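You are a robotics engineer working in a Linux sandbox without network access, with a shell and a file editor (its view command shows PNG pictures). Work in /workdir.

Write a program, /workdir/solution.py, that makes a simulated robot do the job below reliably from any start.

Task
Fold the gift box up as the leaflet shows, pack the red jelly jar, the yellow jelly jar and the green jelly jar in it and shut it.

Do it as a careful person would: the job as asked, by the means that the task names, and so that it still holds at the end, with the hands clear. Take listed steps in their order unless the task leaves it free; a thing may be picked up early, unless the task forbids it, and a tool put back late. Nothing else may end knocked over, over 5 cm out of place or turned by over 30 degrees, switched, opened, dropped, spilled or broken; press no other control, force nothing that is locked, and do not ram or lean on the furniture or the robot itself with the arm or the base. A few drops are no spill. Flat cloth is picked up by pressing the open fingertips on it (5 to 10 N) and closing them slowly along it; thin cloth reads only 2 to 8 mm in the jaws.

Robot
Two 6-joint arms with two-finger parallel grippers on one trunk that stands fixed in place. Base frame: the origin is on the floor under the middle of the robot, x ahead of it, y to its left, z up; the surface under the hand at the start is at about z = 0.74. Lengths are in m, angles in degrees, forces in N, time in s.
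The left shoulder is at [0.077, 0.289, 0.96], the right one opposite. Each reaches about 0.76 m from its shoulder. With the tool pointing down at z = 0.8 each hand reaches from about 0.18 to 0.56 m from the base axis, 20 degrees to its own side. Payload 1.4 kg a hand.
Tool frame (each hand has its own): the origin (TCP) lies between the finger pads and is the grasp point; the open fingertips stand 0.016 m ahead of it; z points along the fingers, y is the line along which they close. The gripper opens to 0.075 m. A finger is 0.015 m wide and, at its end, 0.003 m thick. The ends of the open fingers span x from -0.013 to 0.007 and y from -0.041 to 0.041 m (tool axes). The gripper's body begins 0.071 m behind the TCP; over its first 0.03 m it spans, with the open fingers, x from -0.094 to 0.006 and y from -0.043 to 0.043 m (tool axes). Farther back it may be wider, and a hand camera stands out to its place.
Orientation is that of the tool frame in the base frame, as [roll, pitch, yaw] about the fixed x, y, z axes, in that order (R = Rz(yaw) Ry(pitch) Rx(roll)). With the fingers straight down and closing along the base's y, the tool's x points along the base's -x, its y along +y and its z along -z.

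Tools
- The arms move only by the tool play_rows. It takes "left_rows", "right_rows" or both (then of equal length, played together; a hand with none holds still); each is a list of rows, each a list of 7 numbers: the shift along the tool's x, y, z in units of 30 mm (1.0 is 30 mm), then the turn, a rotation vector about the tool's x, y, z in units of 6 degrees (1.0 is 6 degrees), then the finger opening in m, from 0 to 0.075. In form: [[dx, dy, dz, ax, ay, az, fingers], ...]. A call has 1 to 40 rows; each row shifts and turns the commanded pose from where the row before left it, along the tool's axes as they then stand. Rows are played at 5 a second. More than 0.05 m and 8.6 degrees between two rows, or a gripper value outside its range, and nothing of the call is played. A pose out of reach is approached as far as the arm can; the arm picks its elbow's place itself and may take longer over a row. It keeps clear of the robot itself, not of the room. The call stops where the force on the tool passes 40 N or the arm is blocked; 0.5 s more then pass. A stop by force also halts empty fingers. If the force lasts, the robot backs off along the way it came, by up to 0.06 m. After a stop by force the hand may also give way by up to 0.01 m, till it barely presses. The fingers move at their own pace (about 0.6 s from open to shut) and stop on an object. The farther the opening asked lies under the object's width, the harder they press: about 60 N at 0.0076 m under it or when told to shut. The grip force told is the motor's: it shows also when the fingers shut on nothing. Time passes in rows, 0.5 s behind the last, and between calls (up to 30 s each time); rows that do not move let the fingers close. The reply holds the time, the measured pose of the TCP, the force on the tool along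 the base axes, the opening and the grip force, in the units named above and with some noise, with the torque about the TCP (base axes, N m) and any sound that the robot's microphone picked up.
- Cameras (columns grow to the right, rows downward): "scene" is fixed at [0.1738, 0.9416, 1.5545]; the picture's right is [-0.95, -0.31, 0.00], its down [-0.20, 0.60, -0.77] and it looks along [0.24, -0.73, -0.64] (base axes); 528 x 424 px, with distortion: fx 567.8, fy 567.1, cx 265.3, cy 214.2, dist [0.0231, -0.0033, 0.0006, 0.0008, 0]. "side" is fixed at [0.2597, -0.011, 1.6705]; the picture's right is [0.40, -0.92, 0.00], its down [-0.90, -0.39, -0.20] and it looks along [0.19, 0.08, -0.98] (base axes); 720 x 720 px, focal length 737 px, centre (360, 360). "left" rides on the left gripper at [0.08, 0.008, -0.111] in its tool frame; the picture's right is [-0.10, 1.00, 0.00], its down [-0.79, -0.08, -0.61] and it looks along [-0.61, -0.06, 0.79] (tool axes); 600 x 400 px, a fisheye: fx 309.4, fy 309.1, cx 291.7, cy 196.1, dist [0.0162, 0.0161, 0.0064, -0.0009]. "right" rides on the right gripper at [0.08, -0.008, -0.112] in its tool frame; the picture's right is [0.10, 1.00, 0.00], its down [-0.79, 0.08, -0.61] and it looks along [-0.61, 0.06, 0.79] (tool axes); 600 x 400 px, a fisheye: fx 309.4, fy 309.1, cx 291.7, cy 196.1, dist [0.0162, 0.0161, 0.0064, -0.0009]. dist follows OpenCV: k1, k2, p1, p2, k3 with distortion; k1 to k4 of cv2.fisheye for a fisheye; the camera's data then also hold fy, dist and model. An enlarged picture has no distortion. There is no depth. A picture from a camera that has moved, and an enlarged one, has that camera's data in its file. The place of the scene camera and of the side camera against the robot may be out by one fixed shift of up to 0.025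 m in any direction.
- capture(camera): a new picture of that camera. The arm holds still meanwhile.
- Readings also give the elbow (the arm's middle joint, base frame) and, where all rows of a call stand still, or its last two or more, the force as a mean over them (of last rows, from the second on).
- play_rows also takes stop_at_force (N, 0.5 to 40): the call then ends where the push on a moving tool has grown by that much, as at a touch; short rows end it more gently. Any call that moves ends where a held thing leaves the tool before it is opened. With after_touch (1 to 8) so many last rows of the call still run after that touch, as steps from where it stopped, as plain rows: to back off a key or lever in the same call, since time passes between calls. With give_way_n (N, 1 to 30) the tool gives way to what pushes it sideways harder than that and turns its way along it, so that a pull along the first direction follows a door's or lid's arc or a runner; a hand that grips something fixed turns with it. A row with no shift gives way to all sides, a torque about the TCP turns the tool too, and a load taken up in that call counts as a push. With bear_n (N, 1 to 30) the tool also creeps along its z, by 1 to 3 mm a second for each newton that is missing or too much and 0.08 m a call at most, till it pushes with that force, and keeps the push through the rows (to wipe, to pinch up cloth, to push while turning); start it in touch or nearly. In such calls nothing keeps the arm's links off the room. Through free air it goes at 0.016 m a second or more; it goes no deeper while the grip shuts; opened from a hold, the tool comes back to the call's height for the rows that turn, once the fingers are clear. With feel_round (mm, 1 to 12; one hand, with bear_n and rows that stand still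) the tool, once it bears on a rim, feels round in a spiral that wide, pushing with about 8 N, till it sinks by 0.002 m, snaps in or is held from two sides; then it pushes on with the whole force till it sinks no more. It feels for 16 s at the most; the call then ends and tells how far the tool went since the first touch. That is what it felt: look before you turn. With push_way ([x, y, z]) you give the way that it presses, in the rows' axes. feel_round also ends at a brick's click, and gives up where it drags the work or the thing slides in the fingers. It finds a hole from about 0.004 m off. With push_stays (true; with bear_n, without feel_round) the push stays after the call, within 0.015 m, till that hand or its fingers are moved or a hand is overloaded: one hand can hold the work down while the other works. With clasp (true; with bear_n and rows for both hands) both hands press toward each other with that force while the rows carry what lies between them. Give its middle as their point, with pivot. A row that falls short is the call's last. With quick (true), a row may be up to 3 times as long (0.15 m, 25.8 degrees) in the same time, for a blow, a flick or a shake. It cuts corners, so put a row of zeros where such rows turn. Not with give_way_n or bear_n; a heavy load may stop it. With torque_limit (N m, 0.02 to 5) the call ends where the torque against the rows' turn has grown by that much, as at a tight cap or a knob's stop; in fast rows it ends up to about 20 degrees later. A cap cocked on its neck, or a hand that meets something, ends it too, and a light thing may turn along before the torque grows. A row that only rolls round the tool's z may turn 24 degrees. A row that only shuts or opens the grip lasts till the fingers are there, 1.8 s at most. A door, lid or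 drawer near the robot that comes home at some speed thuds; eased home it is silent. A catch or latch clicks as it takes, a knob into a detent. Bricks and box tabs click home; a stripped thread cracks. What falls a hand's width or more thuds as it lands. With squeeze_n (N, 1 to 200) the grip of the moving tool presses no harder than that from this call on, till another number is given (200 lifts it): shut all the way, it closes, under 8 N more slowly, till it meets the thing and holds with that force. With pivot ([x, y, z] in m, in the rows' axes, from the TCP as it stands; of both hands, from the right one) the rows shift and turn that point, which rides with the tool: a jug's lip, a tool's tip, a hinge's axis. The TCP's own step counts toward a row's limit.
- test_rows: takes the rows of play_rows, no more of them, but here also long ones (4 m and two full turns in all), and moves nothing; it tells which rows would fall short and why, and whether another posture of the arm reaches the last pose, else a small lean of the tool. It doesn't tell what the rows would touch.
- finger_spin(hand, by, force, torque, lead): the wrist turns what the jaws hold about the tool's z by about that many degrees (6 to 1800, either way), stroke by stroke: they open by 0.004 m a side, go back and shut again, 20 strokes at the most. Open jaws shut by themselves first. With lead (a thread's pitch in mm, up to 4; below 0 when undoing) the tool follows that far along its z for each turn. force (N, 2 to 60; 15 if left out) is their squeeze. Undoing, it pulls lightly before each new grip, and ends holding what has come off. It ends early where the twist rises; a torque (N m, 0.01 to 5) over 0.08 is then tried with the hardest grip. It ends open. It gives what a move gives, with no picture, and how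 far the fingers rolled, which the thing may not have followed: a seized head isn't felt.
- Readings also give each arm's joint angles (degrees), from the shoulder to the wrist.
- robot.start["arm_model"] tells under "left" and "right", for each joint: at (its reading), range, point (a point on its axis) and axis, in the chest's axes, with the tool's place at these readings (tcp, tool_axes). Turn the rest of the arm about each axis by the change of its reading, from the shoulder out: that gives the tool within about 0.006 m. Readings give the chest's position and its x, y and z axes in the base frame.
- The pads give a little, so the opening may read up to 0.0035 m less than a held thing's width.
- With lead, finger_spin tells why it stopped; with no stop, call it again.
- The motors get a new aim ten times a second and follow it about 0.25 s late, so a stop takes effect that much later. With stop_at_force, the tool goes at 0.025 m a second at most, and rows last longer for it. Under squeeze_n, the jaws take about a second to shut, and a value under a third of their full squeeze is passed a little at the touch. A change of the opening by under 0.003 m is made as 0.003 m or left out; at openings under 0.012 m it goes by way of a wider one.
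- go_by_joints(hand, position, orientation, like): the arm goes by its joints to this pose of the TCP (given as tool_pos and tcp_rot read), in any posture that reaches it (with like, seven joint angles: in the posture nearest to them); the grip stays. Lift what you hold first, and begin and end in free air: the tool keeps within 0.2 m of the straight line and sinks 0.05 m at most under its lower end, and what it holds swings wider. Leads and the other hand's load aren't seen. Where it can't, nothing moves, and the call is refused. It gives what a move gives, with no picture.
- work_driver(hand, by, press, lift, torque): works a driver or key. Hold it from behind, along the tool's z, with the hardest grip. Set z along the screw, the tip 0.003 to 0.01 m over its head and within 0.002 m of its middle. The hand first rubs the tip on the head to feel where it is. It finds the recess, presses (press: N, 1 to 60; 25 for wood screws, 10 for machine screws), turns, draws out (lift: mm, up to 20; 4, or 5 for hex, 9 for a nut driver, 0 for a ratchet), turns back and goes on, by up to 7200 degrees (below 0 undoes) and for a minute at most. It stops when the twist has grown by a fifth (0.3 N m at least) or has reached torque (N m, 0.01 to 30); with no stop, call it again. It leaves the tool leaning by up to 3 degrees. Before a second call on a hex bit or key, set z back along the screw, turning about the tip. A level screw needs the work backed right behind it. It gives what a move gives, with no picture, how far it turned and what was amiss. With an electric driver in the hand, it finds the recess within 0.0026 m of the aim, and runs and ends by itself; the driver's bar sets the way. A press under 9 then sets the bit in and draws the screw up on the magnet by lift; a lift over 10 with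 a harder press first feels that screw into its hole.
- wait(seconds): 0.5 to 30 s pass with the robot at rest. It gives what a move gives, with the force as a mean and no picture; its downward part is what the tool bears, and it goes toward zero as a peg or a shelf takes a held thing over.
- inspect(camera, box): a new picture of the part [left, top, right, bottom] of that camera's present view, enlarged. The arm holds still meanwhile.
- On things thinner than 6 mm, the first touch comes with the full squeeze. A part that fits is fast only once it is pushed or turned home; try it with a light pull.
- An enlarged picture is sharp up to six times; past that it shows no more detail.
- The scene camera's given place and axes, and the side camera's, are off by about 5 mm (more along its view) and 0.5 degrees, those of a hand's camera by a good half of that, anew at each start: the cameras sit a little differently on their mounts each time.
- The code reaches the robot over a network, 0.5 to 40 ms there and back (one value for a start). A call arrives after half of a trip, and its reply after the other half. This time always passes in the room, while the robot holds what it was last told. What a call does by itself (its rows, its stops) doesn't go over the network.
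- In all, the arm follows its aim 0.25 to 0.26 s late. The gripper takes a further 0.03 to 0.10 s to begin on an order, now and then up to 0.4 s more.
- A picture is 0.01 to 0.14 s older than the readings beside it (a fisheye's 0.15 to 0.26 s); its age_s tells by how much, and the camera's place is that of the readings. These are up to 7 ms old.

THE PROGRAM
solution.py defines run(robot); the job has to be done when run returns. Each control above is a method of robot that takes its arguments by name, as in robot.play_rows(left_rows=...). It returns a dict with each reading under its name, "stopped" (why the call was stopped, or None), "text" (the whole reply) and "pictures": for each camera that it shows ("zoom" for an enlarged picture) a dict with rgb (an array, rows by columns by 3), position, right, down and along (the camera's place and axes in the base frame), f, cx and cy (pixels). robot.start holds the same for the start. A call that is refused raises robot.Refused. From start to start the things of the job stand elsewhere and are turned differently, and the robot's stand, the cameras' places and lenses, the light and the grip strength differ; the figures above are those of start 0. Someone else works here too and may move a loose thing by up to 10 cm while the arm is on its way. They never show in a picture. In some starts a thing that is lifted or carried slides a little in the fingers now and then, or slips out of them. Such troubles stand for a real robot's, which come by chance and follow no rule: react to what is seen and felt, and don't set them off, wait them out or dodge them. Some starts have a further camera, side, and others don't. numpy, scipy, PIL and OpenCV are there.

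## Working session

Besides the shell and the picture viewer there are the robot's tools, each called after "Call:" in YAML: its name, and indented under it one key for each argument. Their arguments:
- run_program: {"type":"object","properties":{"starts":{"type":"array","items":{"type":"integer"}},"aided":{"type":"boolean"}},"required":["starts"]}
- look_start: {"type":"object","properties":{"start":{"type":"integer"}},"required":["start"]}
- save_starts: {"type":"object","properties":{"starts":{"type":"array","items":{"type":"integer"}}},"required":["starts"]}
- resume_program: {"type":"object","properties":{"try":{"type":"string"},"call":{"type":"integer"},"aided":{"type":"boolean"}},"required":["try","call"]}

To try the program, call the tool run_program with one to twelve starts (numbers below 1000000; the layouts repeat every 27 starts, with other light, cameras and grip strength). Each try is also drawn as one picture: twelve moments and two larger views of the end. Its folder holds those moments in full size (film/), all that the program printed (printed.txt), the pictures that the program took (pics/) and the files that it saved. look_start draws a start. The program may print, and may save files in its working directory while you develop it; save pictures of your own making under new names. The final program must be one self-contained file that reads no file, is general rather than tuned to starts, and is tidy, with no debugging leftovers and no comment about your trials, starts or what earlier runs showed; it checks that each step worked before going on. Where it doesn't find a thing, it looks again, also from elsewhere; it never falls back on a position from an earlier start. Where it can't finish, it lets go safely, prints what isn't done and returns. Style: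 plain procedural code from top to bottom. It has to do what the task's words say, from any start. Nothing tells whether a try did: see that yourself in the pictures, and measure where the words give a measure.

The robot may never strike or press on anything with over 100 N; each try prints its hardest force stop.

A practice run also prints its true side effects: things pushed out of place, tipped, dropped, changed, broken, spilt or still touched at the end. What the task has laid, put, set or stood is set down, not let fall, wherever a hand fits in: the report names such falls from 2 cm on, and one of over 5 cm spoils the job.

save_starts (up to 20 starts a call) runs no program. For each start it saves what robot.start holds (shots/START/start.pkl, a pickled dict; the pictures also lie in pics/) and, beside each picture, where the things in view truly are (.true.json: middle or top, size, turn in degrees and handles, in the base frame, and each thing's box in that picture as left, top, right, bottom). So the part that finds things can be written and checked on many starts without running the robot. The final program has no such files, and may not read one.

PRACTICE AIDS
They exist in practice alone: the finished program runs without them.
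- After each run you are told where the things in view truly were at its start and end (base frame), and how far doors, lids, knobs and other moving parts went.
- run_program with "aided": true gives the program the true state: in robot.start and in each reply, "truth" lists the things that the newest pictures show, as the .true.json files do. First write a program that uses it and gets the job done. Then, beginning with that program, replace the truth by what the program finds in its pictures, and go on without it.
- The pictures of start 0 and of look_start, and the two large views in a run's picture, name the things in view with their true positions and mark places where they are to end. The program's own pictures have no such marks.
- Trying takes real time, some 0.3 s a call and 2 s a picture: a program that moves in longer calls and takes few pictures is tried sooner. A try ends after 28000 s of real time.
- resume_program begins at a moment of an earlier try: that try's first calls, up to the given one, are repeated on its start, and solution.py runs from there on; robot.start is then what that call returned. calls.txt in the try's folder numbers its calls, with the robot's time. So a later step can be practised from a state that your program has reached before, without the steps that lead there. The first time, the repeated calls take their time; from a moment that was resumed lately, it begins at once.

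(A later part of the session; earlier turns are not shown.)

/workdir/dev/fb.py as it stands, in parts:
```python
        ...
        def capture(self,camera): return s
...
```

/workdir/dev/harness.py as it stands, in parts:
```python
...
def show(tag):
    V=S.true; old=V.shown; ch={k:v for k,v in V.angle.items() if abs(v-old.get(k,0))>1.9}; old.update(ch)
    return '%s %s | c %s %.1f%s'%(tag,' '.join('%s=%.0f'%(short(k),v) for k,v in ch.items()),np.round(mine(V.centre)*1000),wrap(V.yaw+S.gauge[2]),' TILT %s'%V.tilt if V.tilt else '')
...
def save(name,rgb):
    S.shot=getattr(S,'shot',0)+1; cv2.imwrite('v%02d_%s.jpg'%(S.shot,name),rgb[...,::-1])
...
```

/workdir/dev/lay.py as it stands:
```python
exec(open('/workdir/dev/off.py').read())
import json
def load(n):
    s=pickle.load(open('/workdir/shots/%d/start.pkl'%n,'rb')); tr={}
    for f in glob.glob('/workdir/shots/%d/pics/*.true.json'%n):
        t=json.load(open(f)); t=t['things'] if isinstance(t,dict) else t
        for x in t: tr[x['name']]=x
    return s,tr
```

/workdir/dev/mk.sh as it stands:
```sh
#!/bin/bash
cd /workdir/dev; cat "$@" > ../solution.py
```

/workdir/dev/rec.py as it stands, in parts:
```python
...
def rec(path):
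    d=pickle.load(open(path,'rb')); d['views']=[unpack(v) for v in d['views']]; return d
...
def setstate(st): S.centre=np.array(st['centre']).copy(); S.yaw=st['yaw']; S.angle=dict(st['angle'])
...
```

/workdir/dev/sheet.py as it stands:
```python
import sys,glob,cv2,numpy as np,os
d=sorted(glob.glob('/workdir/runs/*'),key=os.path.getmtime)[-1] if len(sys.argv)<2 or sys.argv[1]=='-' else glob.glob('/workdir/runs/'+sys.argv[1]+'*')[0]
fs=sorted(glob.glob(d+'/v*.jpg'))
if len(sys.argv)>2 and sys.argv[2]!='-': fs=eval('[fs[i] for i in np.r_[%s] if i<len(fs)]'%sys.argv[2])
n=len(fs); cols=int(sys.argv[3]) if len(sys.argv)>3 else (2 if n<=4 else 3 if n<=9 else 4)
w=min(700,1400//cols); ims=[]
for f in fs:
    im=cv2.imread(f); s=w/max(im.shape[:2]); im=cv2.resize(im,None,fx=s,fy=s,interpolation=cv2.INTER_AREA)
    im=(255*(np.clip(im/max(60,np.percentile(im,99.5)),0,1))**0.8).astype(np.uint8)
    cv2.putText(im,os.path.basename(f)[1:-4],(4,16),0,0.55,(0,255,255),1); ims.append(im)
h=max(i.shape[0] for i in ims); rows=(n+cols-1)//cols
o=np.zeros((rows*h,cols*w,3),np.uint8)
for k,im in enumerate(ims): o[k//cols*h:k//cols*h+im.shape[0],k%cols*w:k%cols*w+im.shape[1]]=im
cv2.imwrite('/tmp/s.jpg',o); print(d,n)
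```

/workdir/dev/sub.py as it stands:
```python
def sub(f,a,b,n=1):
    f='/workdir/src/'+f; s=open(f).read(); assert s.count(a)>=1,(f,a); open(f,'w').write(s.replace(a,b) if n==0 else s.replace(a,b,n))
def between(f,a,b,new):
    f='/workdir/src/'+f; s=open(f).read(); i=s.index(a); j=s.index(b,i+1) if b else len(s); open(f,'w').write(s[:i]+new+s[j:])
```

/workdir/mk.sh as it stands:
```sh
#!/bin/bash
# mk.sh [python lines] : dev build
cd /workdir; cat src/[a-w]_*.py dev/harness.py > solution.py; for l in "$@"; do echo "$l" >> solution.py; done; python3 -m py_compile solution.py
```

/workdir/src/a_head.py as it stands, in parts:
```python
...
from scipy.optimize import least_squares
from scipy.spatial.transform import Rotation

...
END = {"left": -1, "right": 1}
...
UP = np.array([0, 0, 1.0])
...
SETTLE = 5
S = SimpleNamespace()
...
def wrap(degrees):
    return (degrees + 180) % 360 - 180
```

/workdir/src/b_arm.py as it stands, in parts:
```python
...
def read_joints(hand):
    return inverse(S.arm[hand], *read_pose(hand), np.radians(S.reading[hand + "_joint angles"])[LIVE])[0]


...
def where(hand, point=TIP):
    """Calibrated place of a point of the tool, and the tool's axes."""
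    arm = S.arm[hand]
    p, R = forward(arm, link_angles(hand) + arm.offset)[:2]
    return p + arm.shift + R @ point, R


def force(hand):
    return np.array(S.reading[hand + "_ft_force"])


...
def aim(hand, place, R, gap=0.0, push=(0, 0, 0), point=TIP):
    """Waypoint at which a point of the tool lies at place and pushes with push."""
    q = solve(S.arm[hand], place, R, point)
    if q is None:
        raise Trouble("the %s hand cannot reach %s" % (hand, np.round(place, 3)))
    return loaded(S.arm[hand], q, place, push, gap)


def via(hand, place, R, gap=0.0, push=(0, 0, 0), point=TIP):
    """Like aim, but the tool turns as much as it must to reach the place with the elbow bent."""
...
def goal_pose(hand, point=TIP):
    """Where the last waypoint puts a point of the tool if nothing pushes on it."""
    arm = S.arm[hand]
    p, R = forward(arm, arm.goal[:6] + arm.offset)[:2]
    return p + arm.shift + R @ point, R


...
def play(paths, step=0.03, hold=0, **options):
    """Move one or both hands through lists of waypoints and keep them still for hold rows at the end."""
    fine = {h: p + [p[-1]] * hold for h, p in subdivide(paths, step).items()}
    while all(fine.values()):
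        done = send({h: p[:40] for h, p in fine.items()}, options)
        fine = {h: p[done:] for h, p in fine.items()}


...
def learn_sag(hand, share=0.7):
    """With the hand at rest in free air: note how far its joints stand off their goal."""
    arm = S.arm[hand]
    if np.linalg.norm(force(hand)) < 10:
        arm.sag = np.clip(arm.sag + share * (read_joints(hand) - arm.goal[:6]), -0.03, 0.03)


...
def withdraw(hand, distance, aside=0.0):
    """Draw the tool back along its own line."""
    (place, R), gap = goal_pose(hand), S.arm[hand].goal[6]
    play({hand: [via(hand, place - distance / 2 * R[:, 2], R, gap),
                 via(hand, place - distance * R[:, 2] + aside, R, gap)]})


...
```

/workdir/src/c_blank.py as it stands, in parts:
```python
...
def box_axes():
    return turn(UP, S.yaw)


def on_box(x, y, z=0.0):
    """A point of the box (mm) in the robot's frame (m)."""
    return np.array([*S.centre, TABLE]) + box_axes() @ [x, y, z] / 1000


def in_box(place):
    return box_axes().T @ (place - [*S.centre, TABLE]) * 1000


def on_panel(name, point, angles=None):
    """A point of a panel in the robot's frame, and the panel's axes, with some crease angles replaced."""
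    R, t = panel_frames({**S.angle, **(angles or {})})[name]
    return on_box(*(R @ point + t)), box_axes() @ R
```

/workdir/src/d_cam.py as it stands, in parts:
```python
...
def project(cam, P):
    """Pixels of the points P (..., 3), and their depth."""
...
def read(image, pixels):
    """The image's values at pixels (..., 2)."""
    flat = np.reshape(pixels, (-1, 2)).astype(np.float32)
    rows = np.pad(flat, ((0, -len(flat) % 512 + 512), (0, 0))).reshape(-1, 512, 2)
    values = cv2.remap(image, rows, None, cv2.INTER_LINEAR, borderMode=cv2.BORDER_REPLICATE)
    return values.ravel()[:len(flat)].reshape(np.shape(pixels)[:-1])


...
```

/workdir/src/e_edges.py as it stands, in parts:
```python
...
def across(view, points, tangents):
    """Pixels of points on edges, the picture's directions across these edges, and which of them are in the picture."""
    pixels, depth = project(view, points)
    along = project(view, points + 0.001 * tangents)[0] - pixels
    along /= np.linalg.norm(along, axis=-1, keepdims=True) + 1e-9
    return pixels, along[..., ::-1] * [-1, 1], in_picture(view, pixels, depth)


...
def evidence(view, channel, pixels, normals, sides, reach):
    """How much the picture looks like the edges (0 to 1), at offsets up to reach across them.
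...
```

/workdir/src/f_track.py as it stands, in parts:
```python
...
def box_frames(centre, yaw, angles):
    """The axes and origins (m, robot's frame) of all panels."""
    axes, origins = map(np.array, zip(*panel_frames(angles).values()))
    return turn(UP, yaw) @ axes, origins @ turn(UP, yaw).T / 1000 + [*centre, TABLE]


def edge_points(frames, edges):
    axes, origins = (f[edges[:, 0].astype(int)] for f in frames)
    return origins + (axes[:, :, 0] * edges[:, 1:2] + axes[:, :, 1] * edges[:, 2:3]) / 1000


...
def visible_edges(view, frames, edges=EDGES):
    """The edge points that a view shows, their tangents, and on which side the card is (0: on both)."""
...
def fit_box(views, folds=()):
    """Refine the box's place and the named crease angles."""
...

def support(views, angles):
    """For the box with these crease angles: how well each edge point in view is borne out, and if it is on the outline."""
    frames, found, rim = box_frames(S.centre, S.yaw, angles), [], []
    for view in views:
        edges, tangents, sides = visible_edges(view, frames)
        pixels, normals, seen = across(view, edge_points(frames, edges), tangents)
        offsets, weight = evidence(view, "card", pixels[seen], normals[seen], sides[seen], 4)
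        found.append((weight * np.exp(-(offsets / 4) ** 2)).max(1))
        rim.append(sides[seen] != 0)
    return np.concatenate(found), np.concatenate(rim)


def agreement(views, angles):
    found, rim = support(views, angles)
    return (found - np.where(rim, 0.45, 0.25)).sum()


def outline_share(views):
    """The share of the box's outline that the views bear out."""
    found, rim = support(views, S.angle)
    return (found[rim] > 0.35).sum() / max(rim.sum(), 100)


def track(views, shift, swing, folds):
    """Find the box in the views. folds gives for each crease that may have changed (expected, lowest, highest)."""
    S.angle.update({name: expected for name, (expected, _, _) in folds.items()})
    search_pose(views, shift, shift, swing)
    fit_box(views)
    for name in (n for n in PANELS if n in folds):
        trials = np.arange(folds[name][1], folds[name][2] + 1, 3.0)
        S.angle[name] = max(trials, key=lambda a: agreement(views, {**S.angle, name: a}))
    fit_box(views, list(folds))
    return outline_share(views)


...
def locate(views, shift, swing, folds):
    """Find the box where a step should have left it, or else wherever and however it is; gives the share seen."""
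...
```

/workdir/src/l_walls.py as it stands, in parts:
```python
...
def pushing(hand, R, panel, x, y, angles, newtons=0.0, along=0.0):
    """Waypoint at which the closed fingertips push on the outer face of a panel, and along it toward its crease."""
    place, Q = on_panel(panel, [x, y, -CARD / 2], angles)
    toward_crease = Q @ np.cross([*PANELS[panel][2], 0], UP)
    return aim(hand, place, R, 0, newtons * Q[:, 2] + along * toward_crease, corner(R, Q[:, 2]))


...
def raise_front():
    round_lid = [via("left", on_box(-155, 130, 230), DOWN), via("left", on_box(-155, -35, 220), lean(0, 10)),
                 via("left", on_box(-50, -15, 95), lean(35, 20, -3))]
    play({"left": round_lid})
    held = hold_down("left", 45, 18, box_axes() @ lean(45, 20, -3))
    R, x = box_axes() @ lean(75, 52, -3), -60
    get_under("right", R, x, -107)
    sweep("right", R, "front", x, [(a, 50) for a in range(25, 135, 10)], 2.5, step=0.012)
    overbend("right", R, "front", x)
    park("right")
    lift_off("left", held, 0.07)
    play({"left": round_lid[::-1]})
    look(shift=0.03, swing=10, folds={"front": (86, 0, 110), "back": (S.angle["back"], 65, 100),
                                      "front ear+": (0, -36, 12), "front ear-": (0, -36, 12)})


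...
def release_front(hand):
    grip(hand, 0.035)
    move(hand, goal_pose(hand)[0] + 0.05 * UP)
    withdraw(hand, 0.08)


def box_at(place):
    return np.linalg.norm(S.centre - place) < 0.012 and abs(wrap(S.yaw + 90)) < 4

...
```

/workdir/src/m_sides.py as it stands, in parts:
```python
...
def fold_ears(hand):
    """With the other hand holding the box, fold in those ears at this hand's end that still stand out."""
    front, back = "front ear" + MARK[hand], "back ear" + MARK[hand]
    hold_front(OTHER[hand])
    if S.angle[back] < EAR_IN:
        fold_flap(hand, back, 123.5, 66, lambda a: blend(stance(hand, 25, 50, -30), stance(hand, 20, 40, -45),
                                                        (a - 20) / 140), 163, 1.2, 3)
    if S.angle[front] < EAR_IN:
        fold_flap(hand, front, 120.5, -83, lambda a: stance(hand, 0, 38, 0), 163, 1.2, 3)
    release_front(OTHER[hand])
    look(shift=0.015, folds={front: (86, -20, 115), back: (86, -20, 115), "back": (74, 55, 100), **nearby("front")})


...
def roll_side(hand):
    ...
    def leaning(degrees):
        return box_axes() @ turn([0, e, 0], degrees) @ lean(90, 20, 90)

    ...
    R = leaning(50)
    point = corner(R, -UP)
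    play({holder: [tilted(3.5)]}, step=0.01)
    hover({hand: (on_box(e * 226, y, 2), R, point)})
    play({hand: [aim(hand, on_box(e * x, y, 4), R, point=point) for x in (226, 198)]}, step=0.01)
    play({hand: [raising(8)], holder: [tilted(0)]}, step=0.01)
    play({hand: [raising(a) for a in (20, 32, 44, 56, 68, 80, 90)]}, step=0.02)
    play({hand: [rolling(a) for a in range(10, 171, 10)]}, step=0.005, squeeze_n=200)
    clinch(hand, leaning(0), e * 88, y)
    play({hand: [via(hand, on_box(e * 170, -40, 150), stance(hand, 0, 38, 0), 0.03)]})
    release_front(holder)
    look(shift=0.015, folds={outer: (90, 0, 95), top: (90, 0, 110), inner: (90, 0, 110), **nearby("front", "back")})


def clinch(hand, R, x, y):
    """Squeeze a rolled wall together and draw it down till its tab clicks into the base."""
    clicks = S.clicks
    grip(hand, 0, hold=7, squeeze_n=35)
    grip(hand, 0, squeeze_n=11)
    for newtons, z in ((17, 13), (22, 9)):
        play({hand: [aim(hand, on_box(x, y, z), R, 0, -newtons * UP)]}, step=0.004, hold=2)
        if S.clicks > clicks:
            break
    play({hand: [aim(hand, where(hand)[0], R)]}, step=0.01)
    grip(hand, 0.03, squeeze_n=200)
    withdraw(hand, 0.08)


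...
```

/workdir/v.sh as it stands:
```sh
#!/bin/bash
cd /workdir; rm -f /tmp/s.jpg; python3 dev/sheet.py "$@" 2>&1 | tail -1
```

```bash
cd /workdir && ls runs/089_start9/pics | head -5; ./mk.sh "CFG.trace='scene'; CFG.pics=True; CFG.stop=after('fold_ears')" "$(cat dev/x2.py)"; cat dev/x2.py; cat dev/vr.py; python3 dev/vr.py 089_start17 21
```

```text
000_left.json
000_left.png
000_right.json
000_right.png
000_scene.json
_play2=play
def play(paths,**k):
    _play2(paths,**k)
    c=caller()
    if 'look' in c or 'watch' in c: return
    S.robot.capture(camera='scene'); V=S.true
    print('%-10s fr%.0f tk%.0f lid%.0f c%s'%(c[-10:],V.angle['front'],V.angle['tuck'],V.angle['lid'],np.round(mine(V.centre)*1000,1)),' '.join('y%.1f z%.1f / y%.1f z%.1f F%s T%s o%.1f g%.0f q%s'%(*in_box(where(h,finger(where(h)[1],opening(h),box_axes()[:,1]))[0])[1:],*in_box(where(h,finger(where(h)[1],opening(h),-box_axes()[:,1]))[0])[1:],np.round(force(h)),S.reading[h+'_wrist_torque'],opening(h)*1000,S.reading[h+'_gripper_force'],np.round(np.degrees(read_joints(h)))) for h in paths))
CFG.stop=after('crimp')
exec(open('/workdir/dev/rec.py').read())
import sys
rows=[]
for a in sys.argv[2:]:
    d=rec(find(sys.argv[1],int(a)))
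    st=[]
    if 'prior' in d:
        setstate(d['prior']); sh=locate(d['views'],*d['args']); st=[(now(),(0,255,0))]; print(a,d['who'],'share %.2f'%sh)
    ims=[draw(v,st,1.15) for v in d['views']]
    row=np.hstack([cv2.resize(i,(690,460)) for i in ims]+[np.zeros((460,690,3),np.uint8)]*(2-len(ims)))
    cv2.putText(row,a,(4,20),0,0.7,(0,255,255),2); rows.append(row)
cv2.imwrite('/tmp/s.jpg',np.vstack(rows))
21 raise_front share 0.88
```

View /tmp/s.jpg

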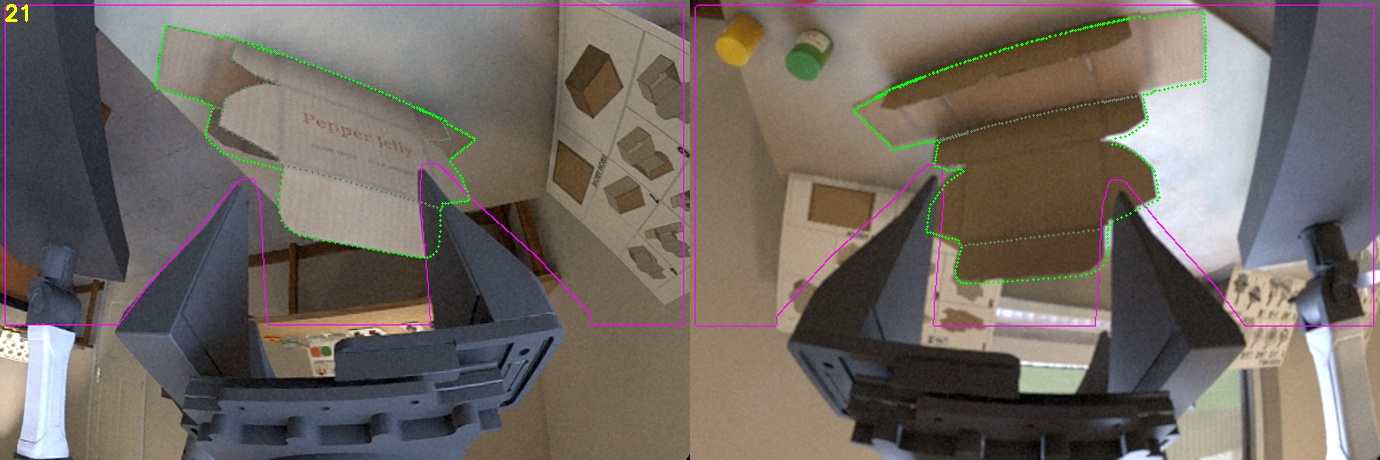

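```bash
cd /workdir && cat > dev/reg.py <<'EOF'
exec(open('/workdir/dev/rec.py').read())
import sys,re
from multiprocessing import Pool
cv2.setNumThreads(1)
fs=sorted(f for p in sys.argv[1:] for f in glob.glob('/workdir/runs/%s*/rec_*_box.pkl'%p))
def one(f):
    d=rec(f)
    if 'true' not in d: return None
    t=d['true']; setstate(d['prior'])
    for k,v in t['angle'].items():
        if abs(S.angle[k]-v)>12 and k not in d['args'][2] and t['age'].get(k,99)<5: S.angle[k]=v
    sh=locate(d['views'],*d['args'])
    return f,d['who'],sh,(S.centre-t['centre'])*1000,wrap(S.yaw-t['yaw']),{k:S.angle[k]-t['angle'][k] for k in d['args'][2] if t['age'].get(k,99)<5}
with Pool(2) as P: R=[r for r in P.map(one,fs) if r]
E={}
for f,who,sh,c,y,e in R:
    bad={k:round(v) for k,v in e.items() if abs(v)>(7 if not re.match('top|inner|.*ear',k) else 14)}
    if bad or np.abs(c).max()>4 or abs(y)>1.5 or sh<0.75: print(f.split('/')[3],f[-11:-8],who,'%.2f'%sh,np.round(c,1),'%.1f'%y,bad)
    for k,v in e.items(): E.setdefault((who,k.rstrip('+-')),[]).append(v)
print(len(R),'; '.join('%s %s %.0f±%.1f'%(*k,np.median(v),np.std(v)) for k,v in E.items() if len(v)>2))
EOF
./mk.sh; export OMP_NUM_THREADS=1 OPENBLAS_NUM_THREADS=1; time python3 dev/reg.py 085 089
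python3 - <<'EOF'
exec(open('/workdir/dev/sub.py').read())
between('f_track.py','def support(','def track(','''def support(views, angles):
    """For each edge point in view of the box with these crease angles: how well it is borne out, if it is on the
    outline, and its weight, which it shares with the points that crowd it in the picture."""
    frames, found, rim, weight = box_frames(S.centre, S.yaw, angles), [], [], []
    for view in views:
        edges, tangents, sides = visible_edges(view, frames)
        pixels, normals, seen = across(view, edge_points(frames, edges), tangents)
        offsets, strength = evidence(view, "card", pixels[seen], normals[seen], sides[seen], 4)
        found.append((strength * np.exp(-(offsets / 4) ** 2)).max(1))
        rim.append(sides[seen] != 0)
        weight.append(1 / np.exp(-cdist(pixels[seen], pixels[seen], "sqeuclidean") / 30).sum(1))
    return np.concatenate(found), np.concatenate(rim), np.concatenate(weight)


def agreement(views, angles):
    found, rim, weight = support(views, angles)
    return weight @ (found - np.where(rim, 0.45, 0.25))


def outline_share(views):
    """The share of the box's outline that the views bear out."""
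    found, rim, _ = support(views, S.angle)
    return (found[rim] > 0.35).sum() / max(rim.sum(), 100)


''')
sub('a_head.py','from scipy.spatial.transform','from scipy.spatial.distance import cdist\nfrom scipy.spatial.transform')
EOF
./mk.sh; time python3 dev/reg.py 085 089
```

```text
089_start17 021 raise_front 0.88 [1.2 1.2] 0.2 {'front': -28}
089_start17 022 raise_front 0.81 [1.6 0.9] 0.0 {'front': -37, 'front ear+': 48, 'front ear-': 38}
089_start17 023 raise_front 0.78 [1.2 1.2] 0.0 {'front': -39, 'front ear+': 42, 'front ear-': 41}
089_start17 024 raise_front 0.81 [1.6 1. ] 0.2 {'front': -38, 'front ear+': 55, 'front ear-': 42}
089_start3 018 raise_front 0.96 [1.5 2.8] 0.1 {'front': -28}
089_start3 019 raise_front 0.89 [2.1 2.9] -0.0 {'front': -38, 'front ear+': 15, 'front ear-': 39}
089_start3 022 fold_ears 0.93 [2.6 1. ] 0.1 {'front ear+': 52}
089_start3 023 fold_ears 0.92 [2.3 0.7] 0.1 {'front ear+': 52}
089_start3 024 fold_ears 0.92 [2.7 0.7] 0.1 {'front ear+': 53}
089_start3 025 fold_ears 0.92 [2.1 1.1] 0.1 {'front ear+': 53}
199 crimp tuck -1±1.4; crimp front -0±0.5; raise_back back -0±0.3; raise_back lid 1±0.9; raise_back tuck -2±2.1; raise_back back ear -0±1.5; raise_front front -1±17.4; raise_front back -0±0.5; raise_front front ear 2±19.3; place_box front 0±1.1; place_box back -1±0.7; fold_ears front ear 1±20.9; fold_ears back ear 1±0.5; fold_ears back -0±0.8; fold_ears front 0±1.1; straighten_back back -0±0.3; straighten_back front 1±0.6; straighten_back lid 1±0.9; roll_side outer 1±1.0; roll_side top 6±1.9; roll_side inner -0±1.7; roll_side front 1±1.4; roll_side back -1±1.0; lean_lid_back lid 3±0.5; lean_lid_back tuck -2±1.4; take_stock front 0±0.4; take_stock back -0±0.2; take_stock tuck 2±0.8; fold_wing wing 2±0.9; fold_wing lid 2±1.2; fold_wing tuck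 -1±1.6; bend_tuck tuck -0±1.0; bend_tuck lid 2±1.0; shut_lid lid 4±0.7
085_start4 040 roll_side 1.00 [0.4 0.6] -0.1 {'inner-': -56}
089_start17 022 raise_front 0.81 [1.6 0.9] 0.0 {'front': -37, 'front ear+': 49, 'front ear-': 37}
089_start17 023 raise_front 0.78 [1.2 1.2] 0.0 {'front': -39, 'front ear+': 42, 'front ear-': 41}
089_start2 024 roll_side 0.97 [1.7 0.9] 0.2 {'inner-': -57}
089_start3 020 raise_front 0.89 [1.9 2.8] 0.1 {'front': -39, 'front ear+': 16, 'front ear-': 41}
089_start3 022 fold_ears 0.93 [2.6 0.9] 0.1 {'front ear+': 126}
089_start3 023 fold_ears 0.93 [2.3 0.6] 0.1 {'front ear+': 128}
089_start3 024 fold_ears 0.92 [2.7 0.7] 0.1 {'front ear+': 128}
089_start3 025 fold_ears 0.92 [2.1 1.1] 0.1 {'front ear+': 129}
199 crimp tuck -1±1.4; crimp front -0±0.5; raise_back back -0±0.5; raise_back lid 1±1.1; raise_back tuck -2±2.2; raise_back back ear 0±2.1; raise_front front -0±15.7; raise_front back -0±0.6; raise_front front ear 1±17.1; place_box front 0±1.1; place_box back -1±0.7; fold_ears front ear 0±51.0; fold_ears back ear 1±0.6; fold_ears back -0±0.8; fold_ears front 0±1.0; straighten_back back -0±0.3; straighten_back front 1±0.6; straighten_back lid 1±0.9; roll_side outer 1±1.0; roll_side top -3±4.9; roll_side inner -0±24.7; roll_side front 1±1.4; roll_side back -1±1.0; lean_lid_back lid 3±0.5; lean_lid_back tuck -2±1.4; take_stock front -0±0.2; take_stock back -0±0.2; take_stock tuck 2±1.4; fold_wing wing 2±1.0; fold_wing lid 2±1.2; fold_wing tuck -1±1.6; bend_tuck tuck -0±1.0; bend_tuck lid 2±1.0; shut_lid lid 4±0.8
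real	2m1.930s
user	3m4.510s
sys	0m5.727s

real	2m30.892s
user	3m29.459s
sys	0m4.730s
```

```bash
cd /workdir && cat > dev/mg.py <<'EOF'
exec(open('/workdir/dev/rec.py').read())
import sys,re
from multiprocessing import Pool
cv2.setNumThreads(1)
fs=sorted(f for p in sys.argv[1:] for f in glob.glob('/workdir/runs/%s*/rec_*_box.pkl'%p))
def one(f):
    d=rec(f)
    if 'true' not in d or not d['args'][2]: return []
    t=d['true']; setstate(d['prior']); S.centre=t['centre']; S.yaw=t['yaw']; folds=d['args'][2]
    S.angle.update({k:v for k,v in t['angle'].items() if t['age'].get(k,99)<5}); fit_box(d['views'],[]); out=[]
    for n,(e,lo,hi) in folds.items():
        if t['age'].get(n,99)>=5 or hi-lo<30: continue
        A=np.arange(lo,hi+1,3.0); sc=np.array([agreement(d['views'],{**S.angle,n:a}) for a in A]); near=np.abs(A-t['angle'][n])<8; far=np.abs(A-t['angle'][n])>15
        if near.any() and far.any(): out.append((d['who'],n.rstrip('+-'),sc[near].max()-sc[far].max(),A[far][sc[far].argmax()],t['angle'][n],e))
    return out
with Pool(2) as P: R=sum(P.map(one,fs),[])
E={}
for who,n,m,a,t,e in R: E.setdefault((who,n),[]).append((round(m,1),int(a),int(t)))
for k,v in E.items(): print(*k,len(v),'median %.1f'%np.median([x[0] for x in v]),'worst',[(float(a),b,c) for a,b,c in sorted(v)[:3]])
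EOF
export OMP_NUM_THREADS=1 OPENBLAS_NUM_THREADS=1; python3 dev/mg.py 085 089
```

```text
crimp tuck 12 median 4.5 worst [(1.5, 0, 20), (2.4, 3, 19), (3.2, 0, 15)]
crimp front 13 median 19.0 worst [(13.6, 27, 11), (14.6, 27, 11), (16.6, 0, 16)]
raise_back back 9 median 51.8 worst [(40.0, 63, 87), (40.8, 102, 84), (42.9, 66, 85)]
raise_back lid 9 median 32.0 worst [(23.1, -17, 0), (24.9, -17, 0), (30.3, 16, 0)]
raise_back tuck 9 median 13.5 worst [(9.7, 33, 15), (11.5, 30, 14), (12.8, 30, 13)]
raise_back back ear 9 median 8.0 worst [(7.2, -18, -1), (7.3, -18, -1), (7.3, -18, -1)]
raise_front front 14 median 14.2 worst [(4.4, 54, 85), (5.2, 54, 86), (8.6, 72, 88)]
raise_front back 14 median 48.8 worst [(39.5, 68, 86), (40.4, 68, 83), (40.8, 68, 83)]
raise_front front ear 23 median 2.8 worst [(0.2, -18, 0), (1.2, -27, -42), (1.6, -27, -43)]
fold_ears front ear 16 median 4.5 worst [(2.4, 64, 80), (2.5, 103, 87), (3.2, 64, 81)]
fold_ears back ear 20 median 5.1 worst [(3.6, 25, 9), (3.7, 22, 5), (3.7, 22, 6)]
fold_ears back 20 median 52.3 worst [(39.5, 55, 70), (42.6, 55, 70), (43.2, 55, 70)]
straighten_back back 6 median 62.4 worst [(49.7, 55, 85), (60.8, 70, 86), (62.1, 70, 86)]
roll_side outer 12 median 6.4 worst [(3.9, 9, 89), (4.3, 12, 89), (4.5, 69, 89)]
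roll_side top 12 median 0.2 worst [(-1.5, 75, 90), (-1.4, 78, 93), (-0.7, 72, 89)]
roll_side inner 8 median 0.2 worst [(-2.2, 21, 91), (-0.1, 33, 91), (0.2, 54, 91)]
lean_lid_back lid 6 median 32.6 worst [(28.6, -39, -22), (31.2, -36, -20), (31.8, -42, -22)]
take_stock front 7 median 8.3 worst [(5.2, -15, 0), (5.5, -3, 11), (6.9, -9, 11)]
take_stock back 9 median 36.3 worst [(34.0, -30, 0), (35.7, -30, 0), (35.9, -30, 0)]
take_stock lid 1 median 35.4 worst [(35.4, -40, -22)]
take_stock tuck 7 median 2.4 worst [(1.3, 3, 19), (1.4, 3, 19), (1.8, 3, 19)]
fold_wing wing 12 median 6.2 worst [(4.5, 115, 99), (5.4, 115, 99), (5.7, 115, 99)]
bend_tuck tuck 6 median 11.4 worst [(11.3, 63, 44), (11.3, 66, 44), (11.3, 66, 45)]
bend_tuck lid 6 median 51.0 worst [(46.8, -32, -15), (47.9, 1, -16), (49.8, -2, -17)]
shut_lid lid 6 median 1.5 worst [(-4.0, 42, 90), (-2.4, 42, 90), (0.9, 45, 91)]
```

```bash
cd /workdir && python3 - <<'EOF'
exec(open('/workdir/dev/sub.py').read())
sub('f_track.py','''        trials = np.arange(folds[name][1], folds[name][2] + 1, 3.0)
        S.angle[name] = max(trials, key=lambda a: agreement(views, {**S.angle, name: a}))
''','''        expected, lowest, highest = folds[name]
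        S.angle[name] = max(np.arange(lowest, highest + 1, 3.0),
                            key=lambda a: agreement(views, {**S.angle, name: a}) - min(abs(a - expected) / 25, 1))
''')
sub('m_sides.py','''    clinch(hand, leaning(0), e * 88, y)
''','''    hidden = (90, 90, 90) if clinch(hand, leaning(0), e * 88, y) else (90, 0, 110)
''')
sub('m_sides.py','top: (90, 0, 110), inner: (90, 0, 110), **nearby','top: hidden, inner: hidden, **nearby')
sub('m_sides.py','''draw it down till its tab clicks into the base."""''','''draw it down; tells whether its tab clicks into the base."""''')
sub('m_sides.py','''    withdraw(hand, 0.08)


def side_done''','''    withdraw(hand, 0.08)
    return S.clicks > clicks


def side_done''')
sub('m_sides.py','front: (86, -20, 115), back: (86, -20, 115)','front: (86, -46, 115), back: (86, -46, 115)')
sub('l_walls.py','"front ear+": (0, -36, 12), "front ear-": (0, -36, 12)','"front ear+": (-6, -48, 12), "front ear-": (-6, -48, 12)')
EOF
cat > dev/x4.py <<'EOF'
_ff=fold_flap
def fold_flap(hand,flap,x,y,axes_at,top,newtons,hold):
    def snap_(tag):
        for cam in CAMS:
            c=S.fixed[cam]; (u,v),z=project(c,on_box(END[hand]*100,45,25)); h=0.1*c['f']/z
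            r=S.robot.inspect(camera=cam,box=[int(u-h),int(v-h),int(u+h),int(v+h)]); save(tag,r['pictures']['zoom']['rgb'])
        save(tag,S.robot.capture(camera=hand)['pictures'][hand]['rgb'])
        print(show(tag),'tip',np.round(in_box(where(hand)[0])),'goal',np.round(in_box(goal_pose(hand)[0])),'F',np.round(force(hand)),np.round(np.degrees(read_joints(hand))))
    CAMS=[c for c in ('scene',) if c in S.fixed]
    out = END[hand] * box_axes()[:, 0]
    def at(angle, push=0.0): return pushing(hand, axes_at(angle), flap, END[hand] * x, y, {flap: angle}, push)
    place, R = on_panel(flap, [END[hand] * x, y, -18], {flap: min(S.angle[flap], 0)})[0], axes_at(0)
    play({hand: [via(hand, place + 0.08 * out + 0.06 * UP, R), via(hand, place + 0.04 * out + 0.01 * UP, R)]}, hold=SETTLE)
    learn_sag(hand); snap_('a')
    play({hand: [aim(hand, place, R)]}, step=0.02); snap_('b')
    for a in (0,20,45,70):
        play({hand: [at(a, newtons)]}, step=0.011); snap_(str(a))
    raise SystemExit
EOF
./mk.sh "$(cat dev/x4.py)"
```

```text
(no output)
```

Call:
resume_program:
  try: "089_start9"
  call: 325
  aided: true

```text
start 9: the program ran to its end; ended at 567 s after 23 calls; force stops 0; side effects: gift front is still touched; gift right back ear is still touched; picture: runs/090_start9/film.png
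truly, at the start (base frame, m): gift box middle [0.379, 0.145, 0.741], turned -155.0 degrees; red jelly jar middle [0.3, -0.249, 0.761], turned 52.0 degrees; gift box inside top [0.38, 0.141, 0.742], turned -155.0 degrees; yellow jelly jar middle [0.554, -0.2, 0.761], turned 36.0 degrees; green jelly jar middle [0.393, -0.223, 0.761], turned 120.0 degrees; gift box right lid wing middle [0.351, -0.044, 0.741], turned to -0.0 degrees (shut 90.0, open 0.0); gift box right wall top middle [0.241, 0.081, 0.741], turned to -0.0 degrees (shut 90.0, open 0.0); gift box right outer wall middle [0.27, 0.095, 0.741], turned to -0.0 degrees (shut 90.0, open 0.0); gift box right inner wall middle [0.213, 0.069, 0.741], turned to -0.0 degrees (shut 90.0, open 0.0); gift box right back ear middle [0.311, 0.027, 0.741], turned to -0.0 degrees (shut 90.0, open 0.0); gift box tuck flap middle [0.477, -0.068, 0.741], turned to 0.0 degrees (shut 90.0, open 0.0); gift box right front ear middle [0.245, 0.17, 0.741], turned to -0.0 degrees (shut 90.0, open 0.0); gift box lid middle [0.445, 0.001, 0.741], turned to -0.0 degrees (shut 90.0, open 0.0); gift box back wall middle [0.412, 0.072, 0.741], turned to -0.0 degrees (shut 90.0, open 0.0); gift box front wall middle [0.345, 0.217, 0.741], turned to -0.0 degrees (shut 90.0, open 0.0); gift box left back ear middle [0.512, 0.12, 0.741], turned to -0.0 degrees (shut 90.0, open 0.0)
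truly, at the end (base frame, m): gift box middle [0.408, 0.039, 0.741], turned -89.0 degrees; red jelly jar middle [0.583, -0.114, 0.761], turned 15.0 degrees; gift box inside top [0.412, 0.039, 0.742], turned -89.0 degrees; yellow jelly jar middle [0.575, -0.183, 0.761], turned 38.0 degrees; green jelly jar middle [0.508, -0.188, 0.761], turned 122.0 degrees; gift box right back ear middle [0.447, -0.068, 0.768], turned to 26.8 degrees (shut 90.0, open 0.0); gift box left front ear middle [0.357, 0.15, 0.768], turned to -0.5 degrees (shut 90.0, open 0.0); gift box right wall top middle [0.41, -0.112, 0.741], turned to 1.8 degrees (shut 90.0, open 0.0); gift box right outer wall middle [0.41, -0.081, 0.741], turned to -1.2 degrees (shut 90.0, open 0.0); gift box right inner wall middle [0.41, -0.143, 0.741], turned to -0.1 degrees (shut 90.0, open 0.0); gift box front wall middle [0.358, 0.039, 0.77], turned to 91.2 degrees (shut 90.0, open 0.0); gift box right lid wing middle [0.448, -0.064, 0.85], turned to 0.3 degrees (shut 90.0, open 0.0); gift box left outer wall middle [0.407, 0.159, 0.741], turned to 0.3 degrees (shut 90.0, open 0.0); gift box right front ear middle [0.359, -0.072, 0.769], turned to -0.5 degrees (shut 90.0, open 0.0); gift box left back ear middle [0.455, 0.15, 0.768], turned to -0.8 degrees (shut 90.0, open 0.0); gift box left lid wing middle [0.445, 0.144, 0.849], turned to 0.7 degrees (shut 90.0, open 0.0)
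truly, parts that move: gift box right lid wing turns from 90 (shut) to 0 (open) degrees: -0 at the start, -0 to 0.3 on the way, 0.3 at the end; gift box right wall top turns from 90 (shut) to 0 (open) degrees: -0 at the start, -0 to 1.8 on the way, 1.8 at the end; gift box right outer wall turns from 90 (shut) to 0 (open) degrees: -0 at the start, -1.2 to 0.6 on the way, -1.2 at the end; gift box right inner wall turns from 90 (shut) to 0 (open) degrees: -0 at the start, -0.1 to -0 on the way, -0.1 at the end; gift box right back ear turns from 90 (shut) to 0 (open) degrees: -0 at the start, -13.5 to 26.8 on the way, 26.8 at the end; gift box tuck flap turns from 90 (shut) to 0 (open) degrees: 0 at the start, 0 to 19.6 on the way, 15 at the end; gift box right front ear turns from 90 (shut) to 0 (open) degrees: -0 at the start, -13 to 0.2 on the way, -0.5 at the end; gift box lid turns from 90 (shut) to 0 (open) degrees: -0 at the start, -0.5 to 9.4 on the way, -0 at the end
resumed 089_start9_325 546.3_260.0_399.8_995.5_262.5_-395.3_993.6 546.3_260.0_399.9_995.4_262.7_-395.2_993.8
a fr=90 | c [417.  34.] -91.1 tip [164.  70.  22.] goal [163.  71.  23.] F [-1. -0. -0.] [ 13.  37. 124. -14.  54. -95.]
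b bk=78 bkE+=-6 | c [417.  36.] -90.1 tip [134.  85.  20.] goal [123.  71.  13.] F [ 1. -6.  2.] [ 18.  40. 121. -19.  60. -90.]
0 bk=86 bkE+=5 | c [417.  36.] -90.2 tip [133.  71.  22.] goal [126.  55.  12.] F [ 0. -5.  5.] [ 19.  39. 125. -22.  59. -90.]
20 bk=94 bkE+=20 | c [418.  36.] -89.9 tip [131.  54.  21.] goal [123.  43.  14.] F [-0. -4.  2.] [ 20.  37. 127. -22.  59. -89.]
45 bk=97 bkE+=25 | c [416.  36.] -89.8 tip [130.  47.  21.] goal [114.  31.  18.] F [ 4. -4.  0.] [ 22.  36. 129. -22.  63. -91.]
70 bkE+=27 | c [416.  37.] -89.4 tip [129.  46.  22.] goal [102.  22.  18.] F [  5. -12.   5.] [ 24.  35. 129. -21.  67. -92.]
```

```bash
cd /workdir && ./v.sh 090_start9 0:12 4
```

```text
/workdir/runs/090_start9 12
```

View /tmp/s.jpg

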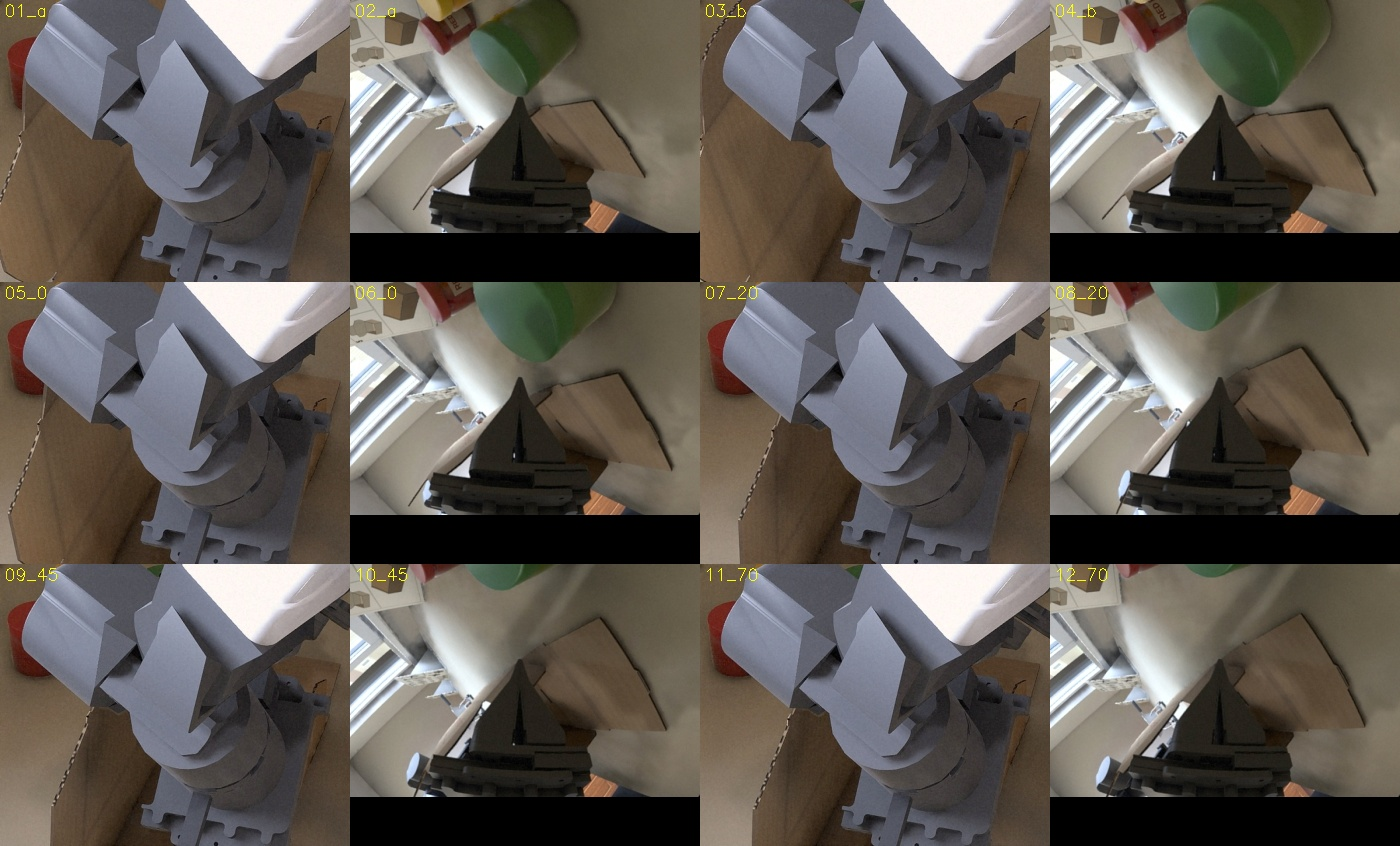

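```bash
cd /workdir && ./mk.sh && sed -n 1,60p dev/mock.py | cut -c1-220
```

```text
exec(open('/workdir/dev/rec.py').read())
import traceback,copy,collections
np.set_printoptions(precision=3,suppress=True,linewidth=190)
BASE=pickle.load(open('/workdir/state/075_start12_470.pkl','rb'))
LOG=collections.defaultdict(lambda:[999,999,0,0]); FAIL=collections.Counter()
def who():
    return '/'.join('%s:%d'%(f.name,f.lineno) for f in traceback.extract_stack() if f.filename.startswith('/workdir/src') and f.name not in('play','move','line','<listcomp>','<dictcomp>','via','aim','until','<lambda>'))[
def arms(rng):
    S.arm=copy.deepcopy(BASE['arm'])
    for h,a in S.arm.items():
        a.offset=np.radians(np.clip(rng.normal(0,[.5,.3,.3,3,2,3]),-6.5,6.5)); a.shift=np.zeros(3); a.mount=np.zeros(6)
        q=inverse(a,*park_pose(h),a.at)[0]; a.shift=forward(a,q)[0]-forward(a,q+a.offset)[0]; a.goal=np.r_[q,0]
_via=via
def via(hand,place,R,gap=0.0,push=(0,0,0),point=TIP):
    w=_via(hand,place,R,gap,push,point)
    if not np.any(push):
        a=S.arm[hand]; p,Q=forward(a,w[:6]+a.offset)[:2]; L=LOG[who()]
        L[2]=max(L[2],np.degrees(np.linalg.norm(rotvec(Q@R.T)))); L[3]=max(L[3],1000*np.linalg.norm(p+a.shift+Q@point-place))
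    return w
PATH=[]
def play(paths,step=0.03,hold=0,**o):
    L=LOG[who()]
    for h,p in paths.items():
        a=S.arm[h]
        for w in p:
            L[0]=min(L[0],np.degrees(w[2])); L[1]=min(L[1],np.degrees(np.minimum(w[:6]-a.range[:,0],a.range[:,1]-w[:6]).min())); PATH.append((h,a.goal,w,who())); a.goal=w
def where(hand,point=TIP): return goal_pose(hand,point)
def land(hand,place,R,point=TIP): play({hand:[aim(hand,place,R,S.arm[hand].goal[6],point=point)]}); return place
def learn_sag(hand,share=0): pass
def force(hand): return np.zeros(3)
HOLD=[0.0015]
def opening(hand): return max(S.arm[hand].goal[6],HOLD[0])
def look(shift=0,swing=0,folds={}): S.angle.update({k:v[0] for k,v in folds.items()}); park(*HANDS)
def report(elbow=30,room=2,dev=4):
    for k,L in LOG.items():
        if L[0]<elbow or L[1]<room or L[2]>dev or L[3]>3: print('%-50s elbow %3.0f room %4.1f dev %4.1f miss %.0f'%(k,*L))
    for k,v in FAIL.items(): print('FAIL',v,k)
def attempt(f,*a):
    try: f(*a)
    except Trouble as t:
        import sys
        FAIL['/'.join('%s:%d'%(f.name,f.lineno) for f in traceback.extract_tb(sys.exc_info()[2]) if f.filename.startswith('/workdir/src') and f.name not in('<listcomp>','aim'))+' '+str(t)[:24]]+=1; park(*HANDS)
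```

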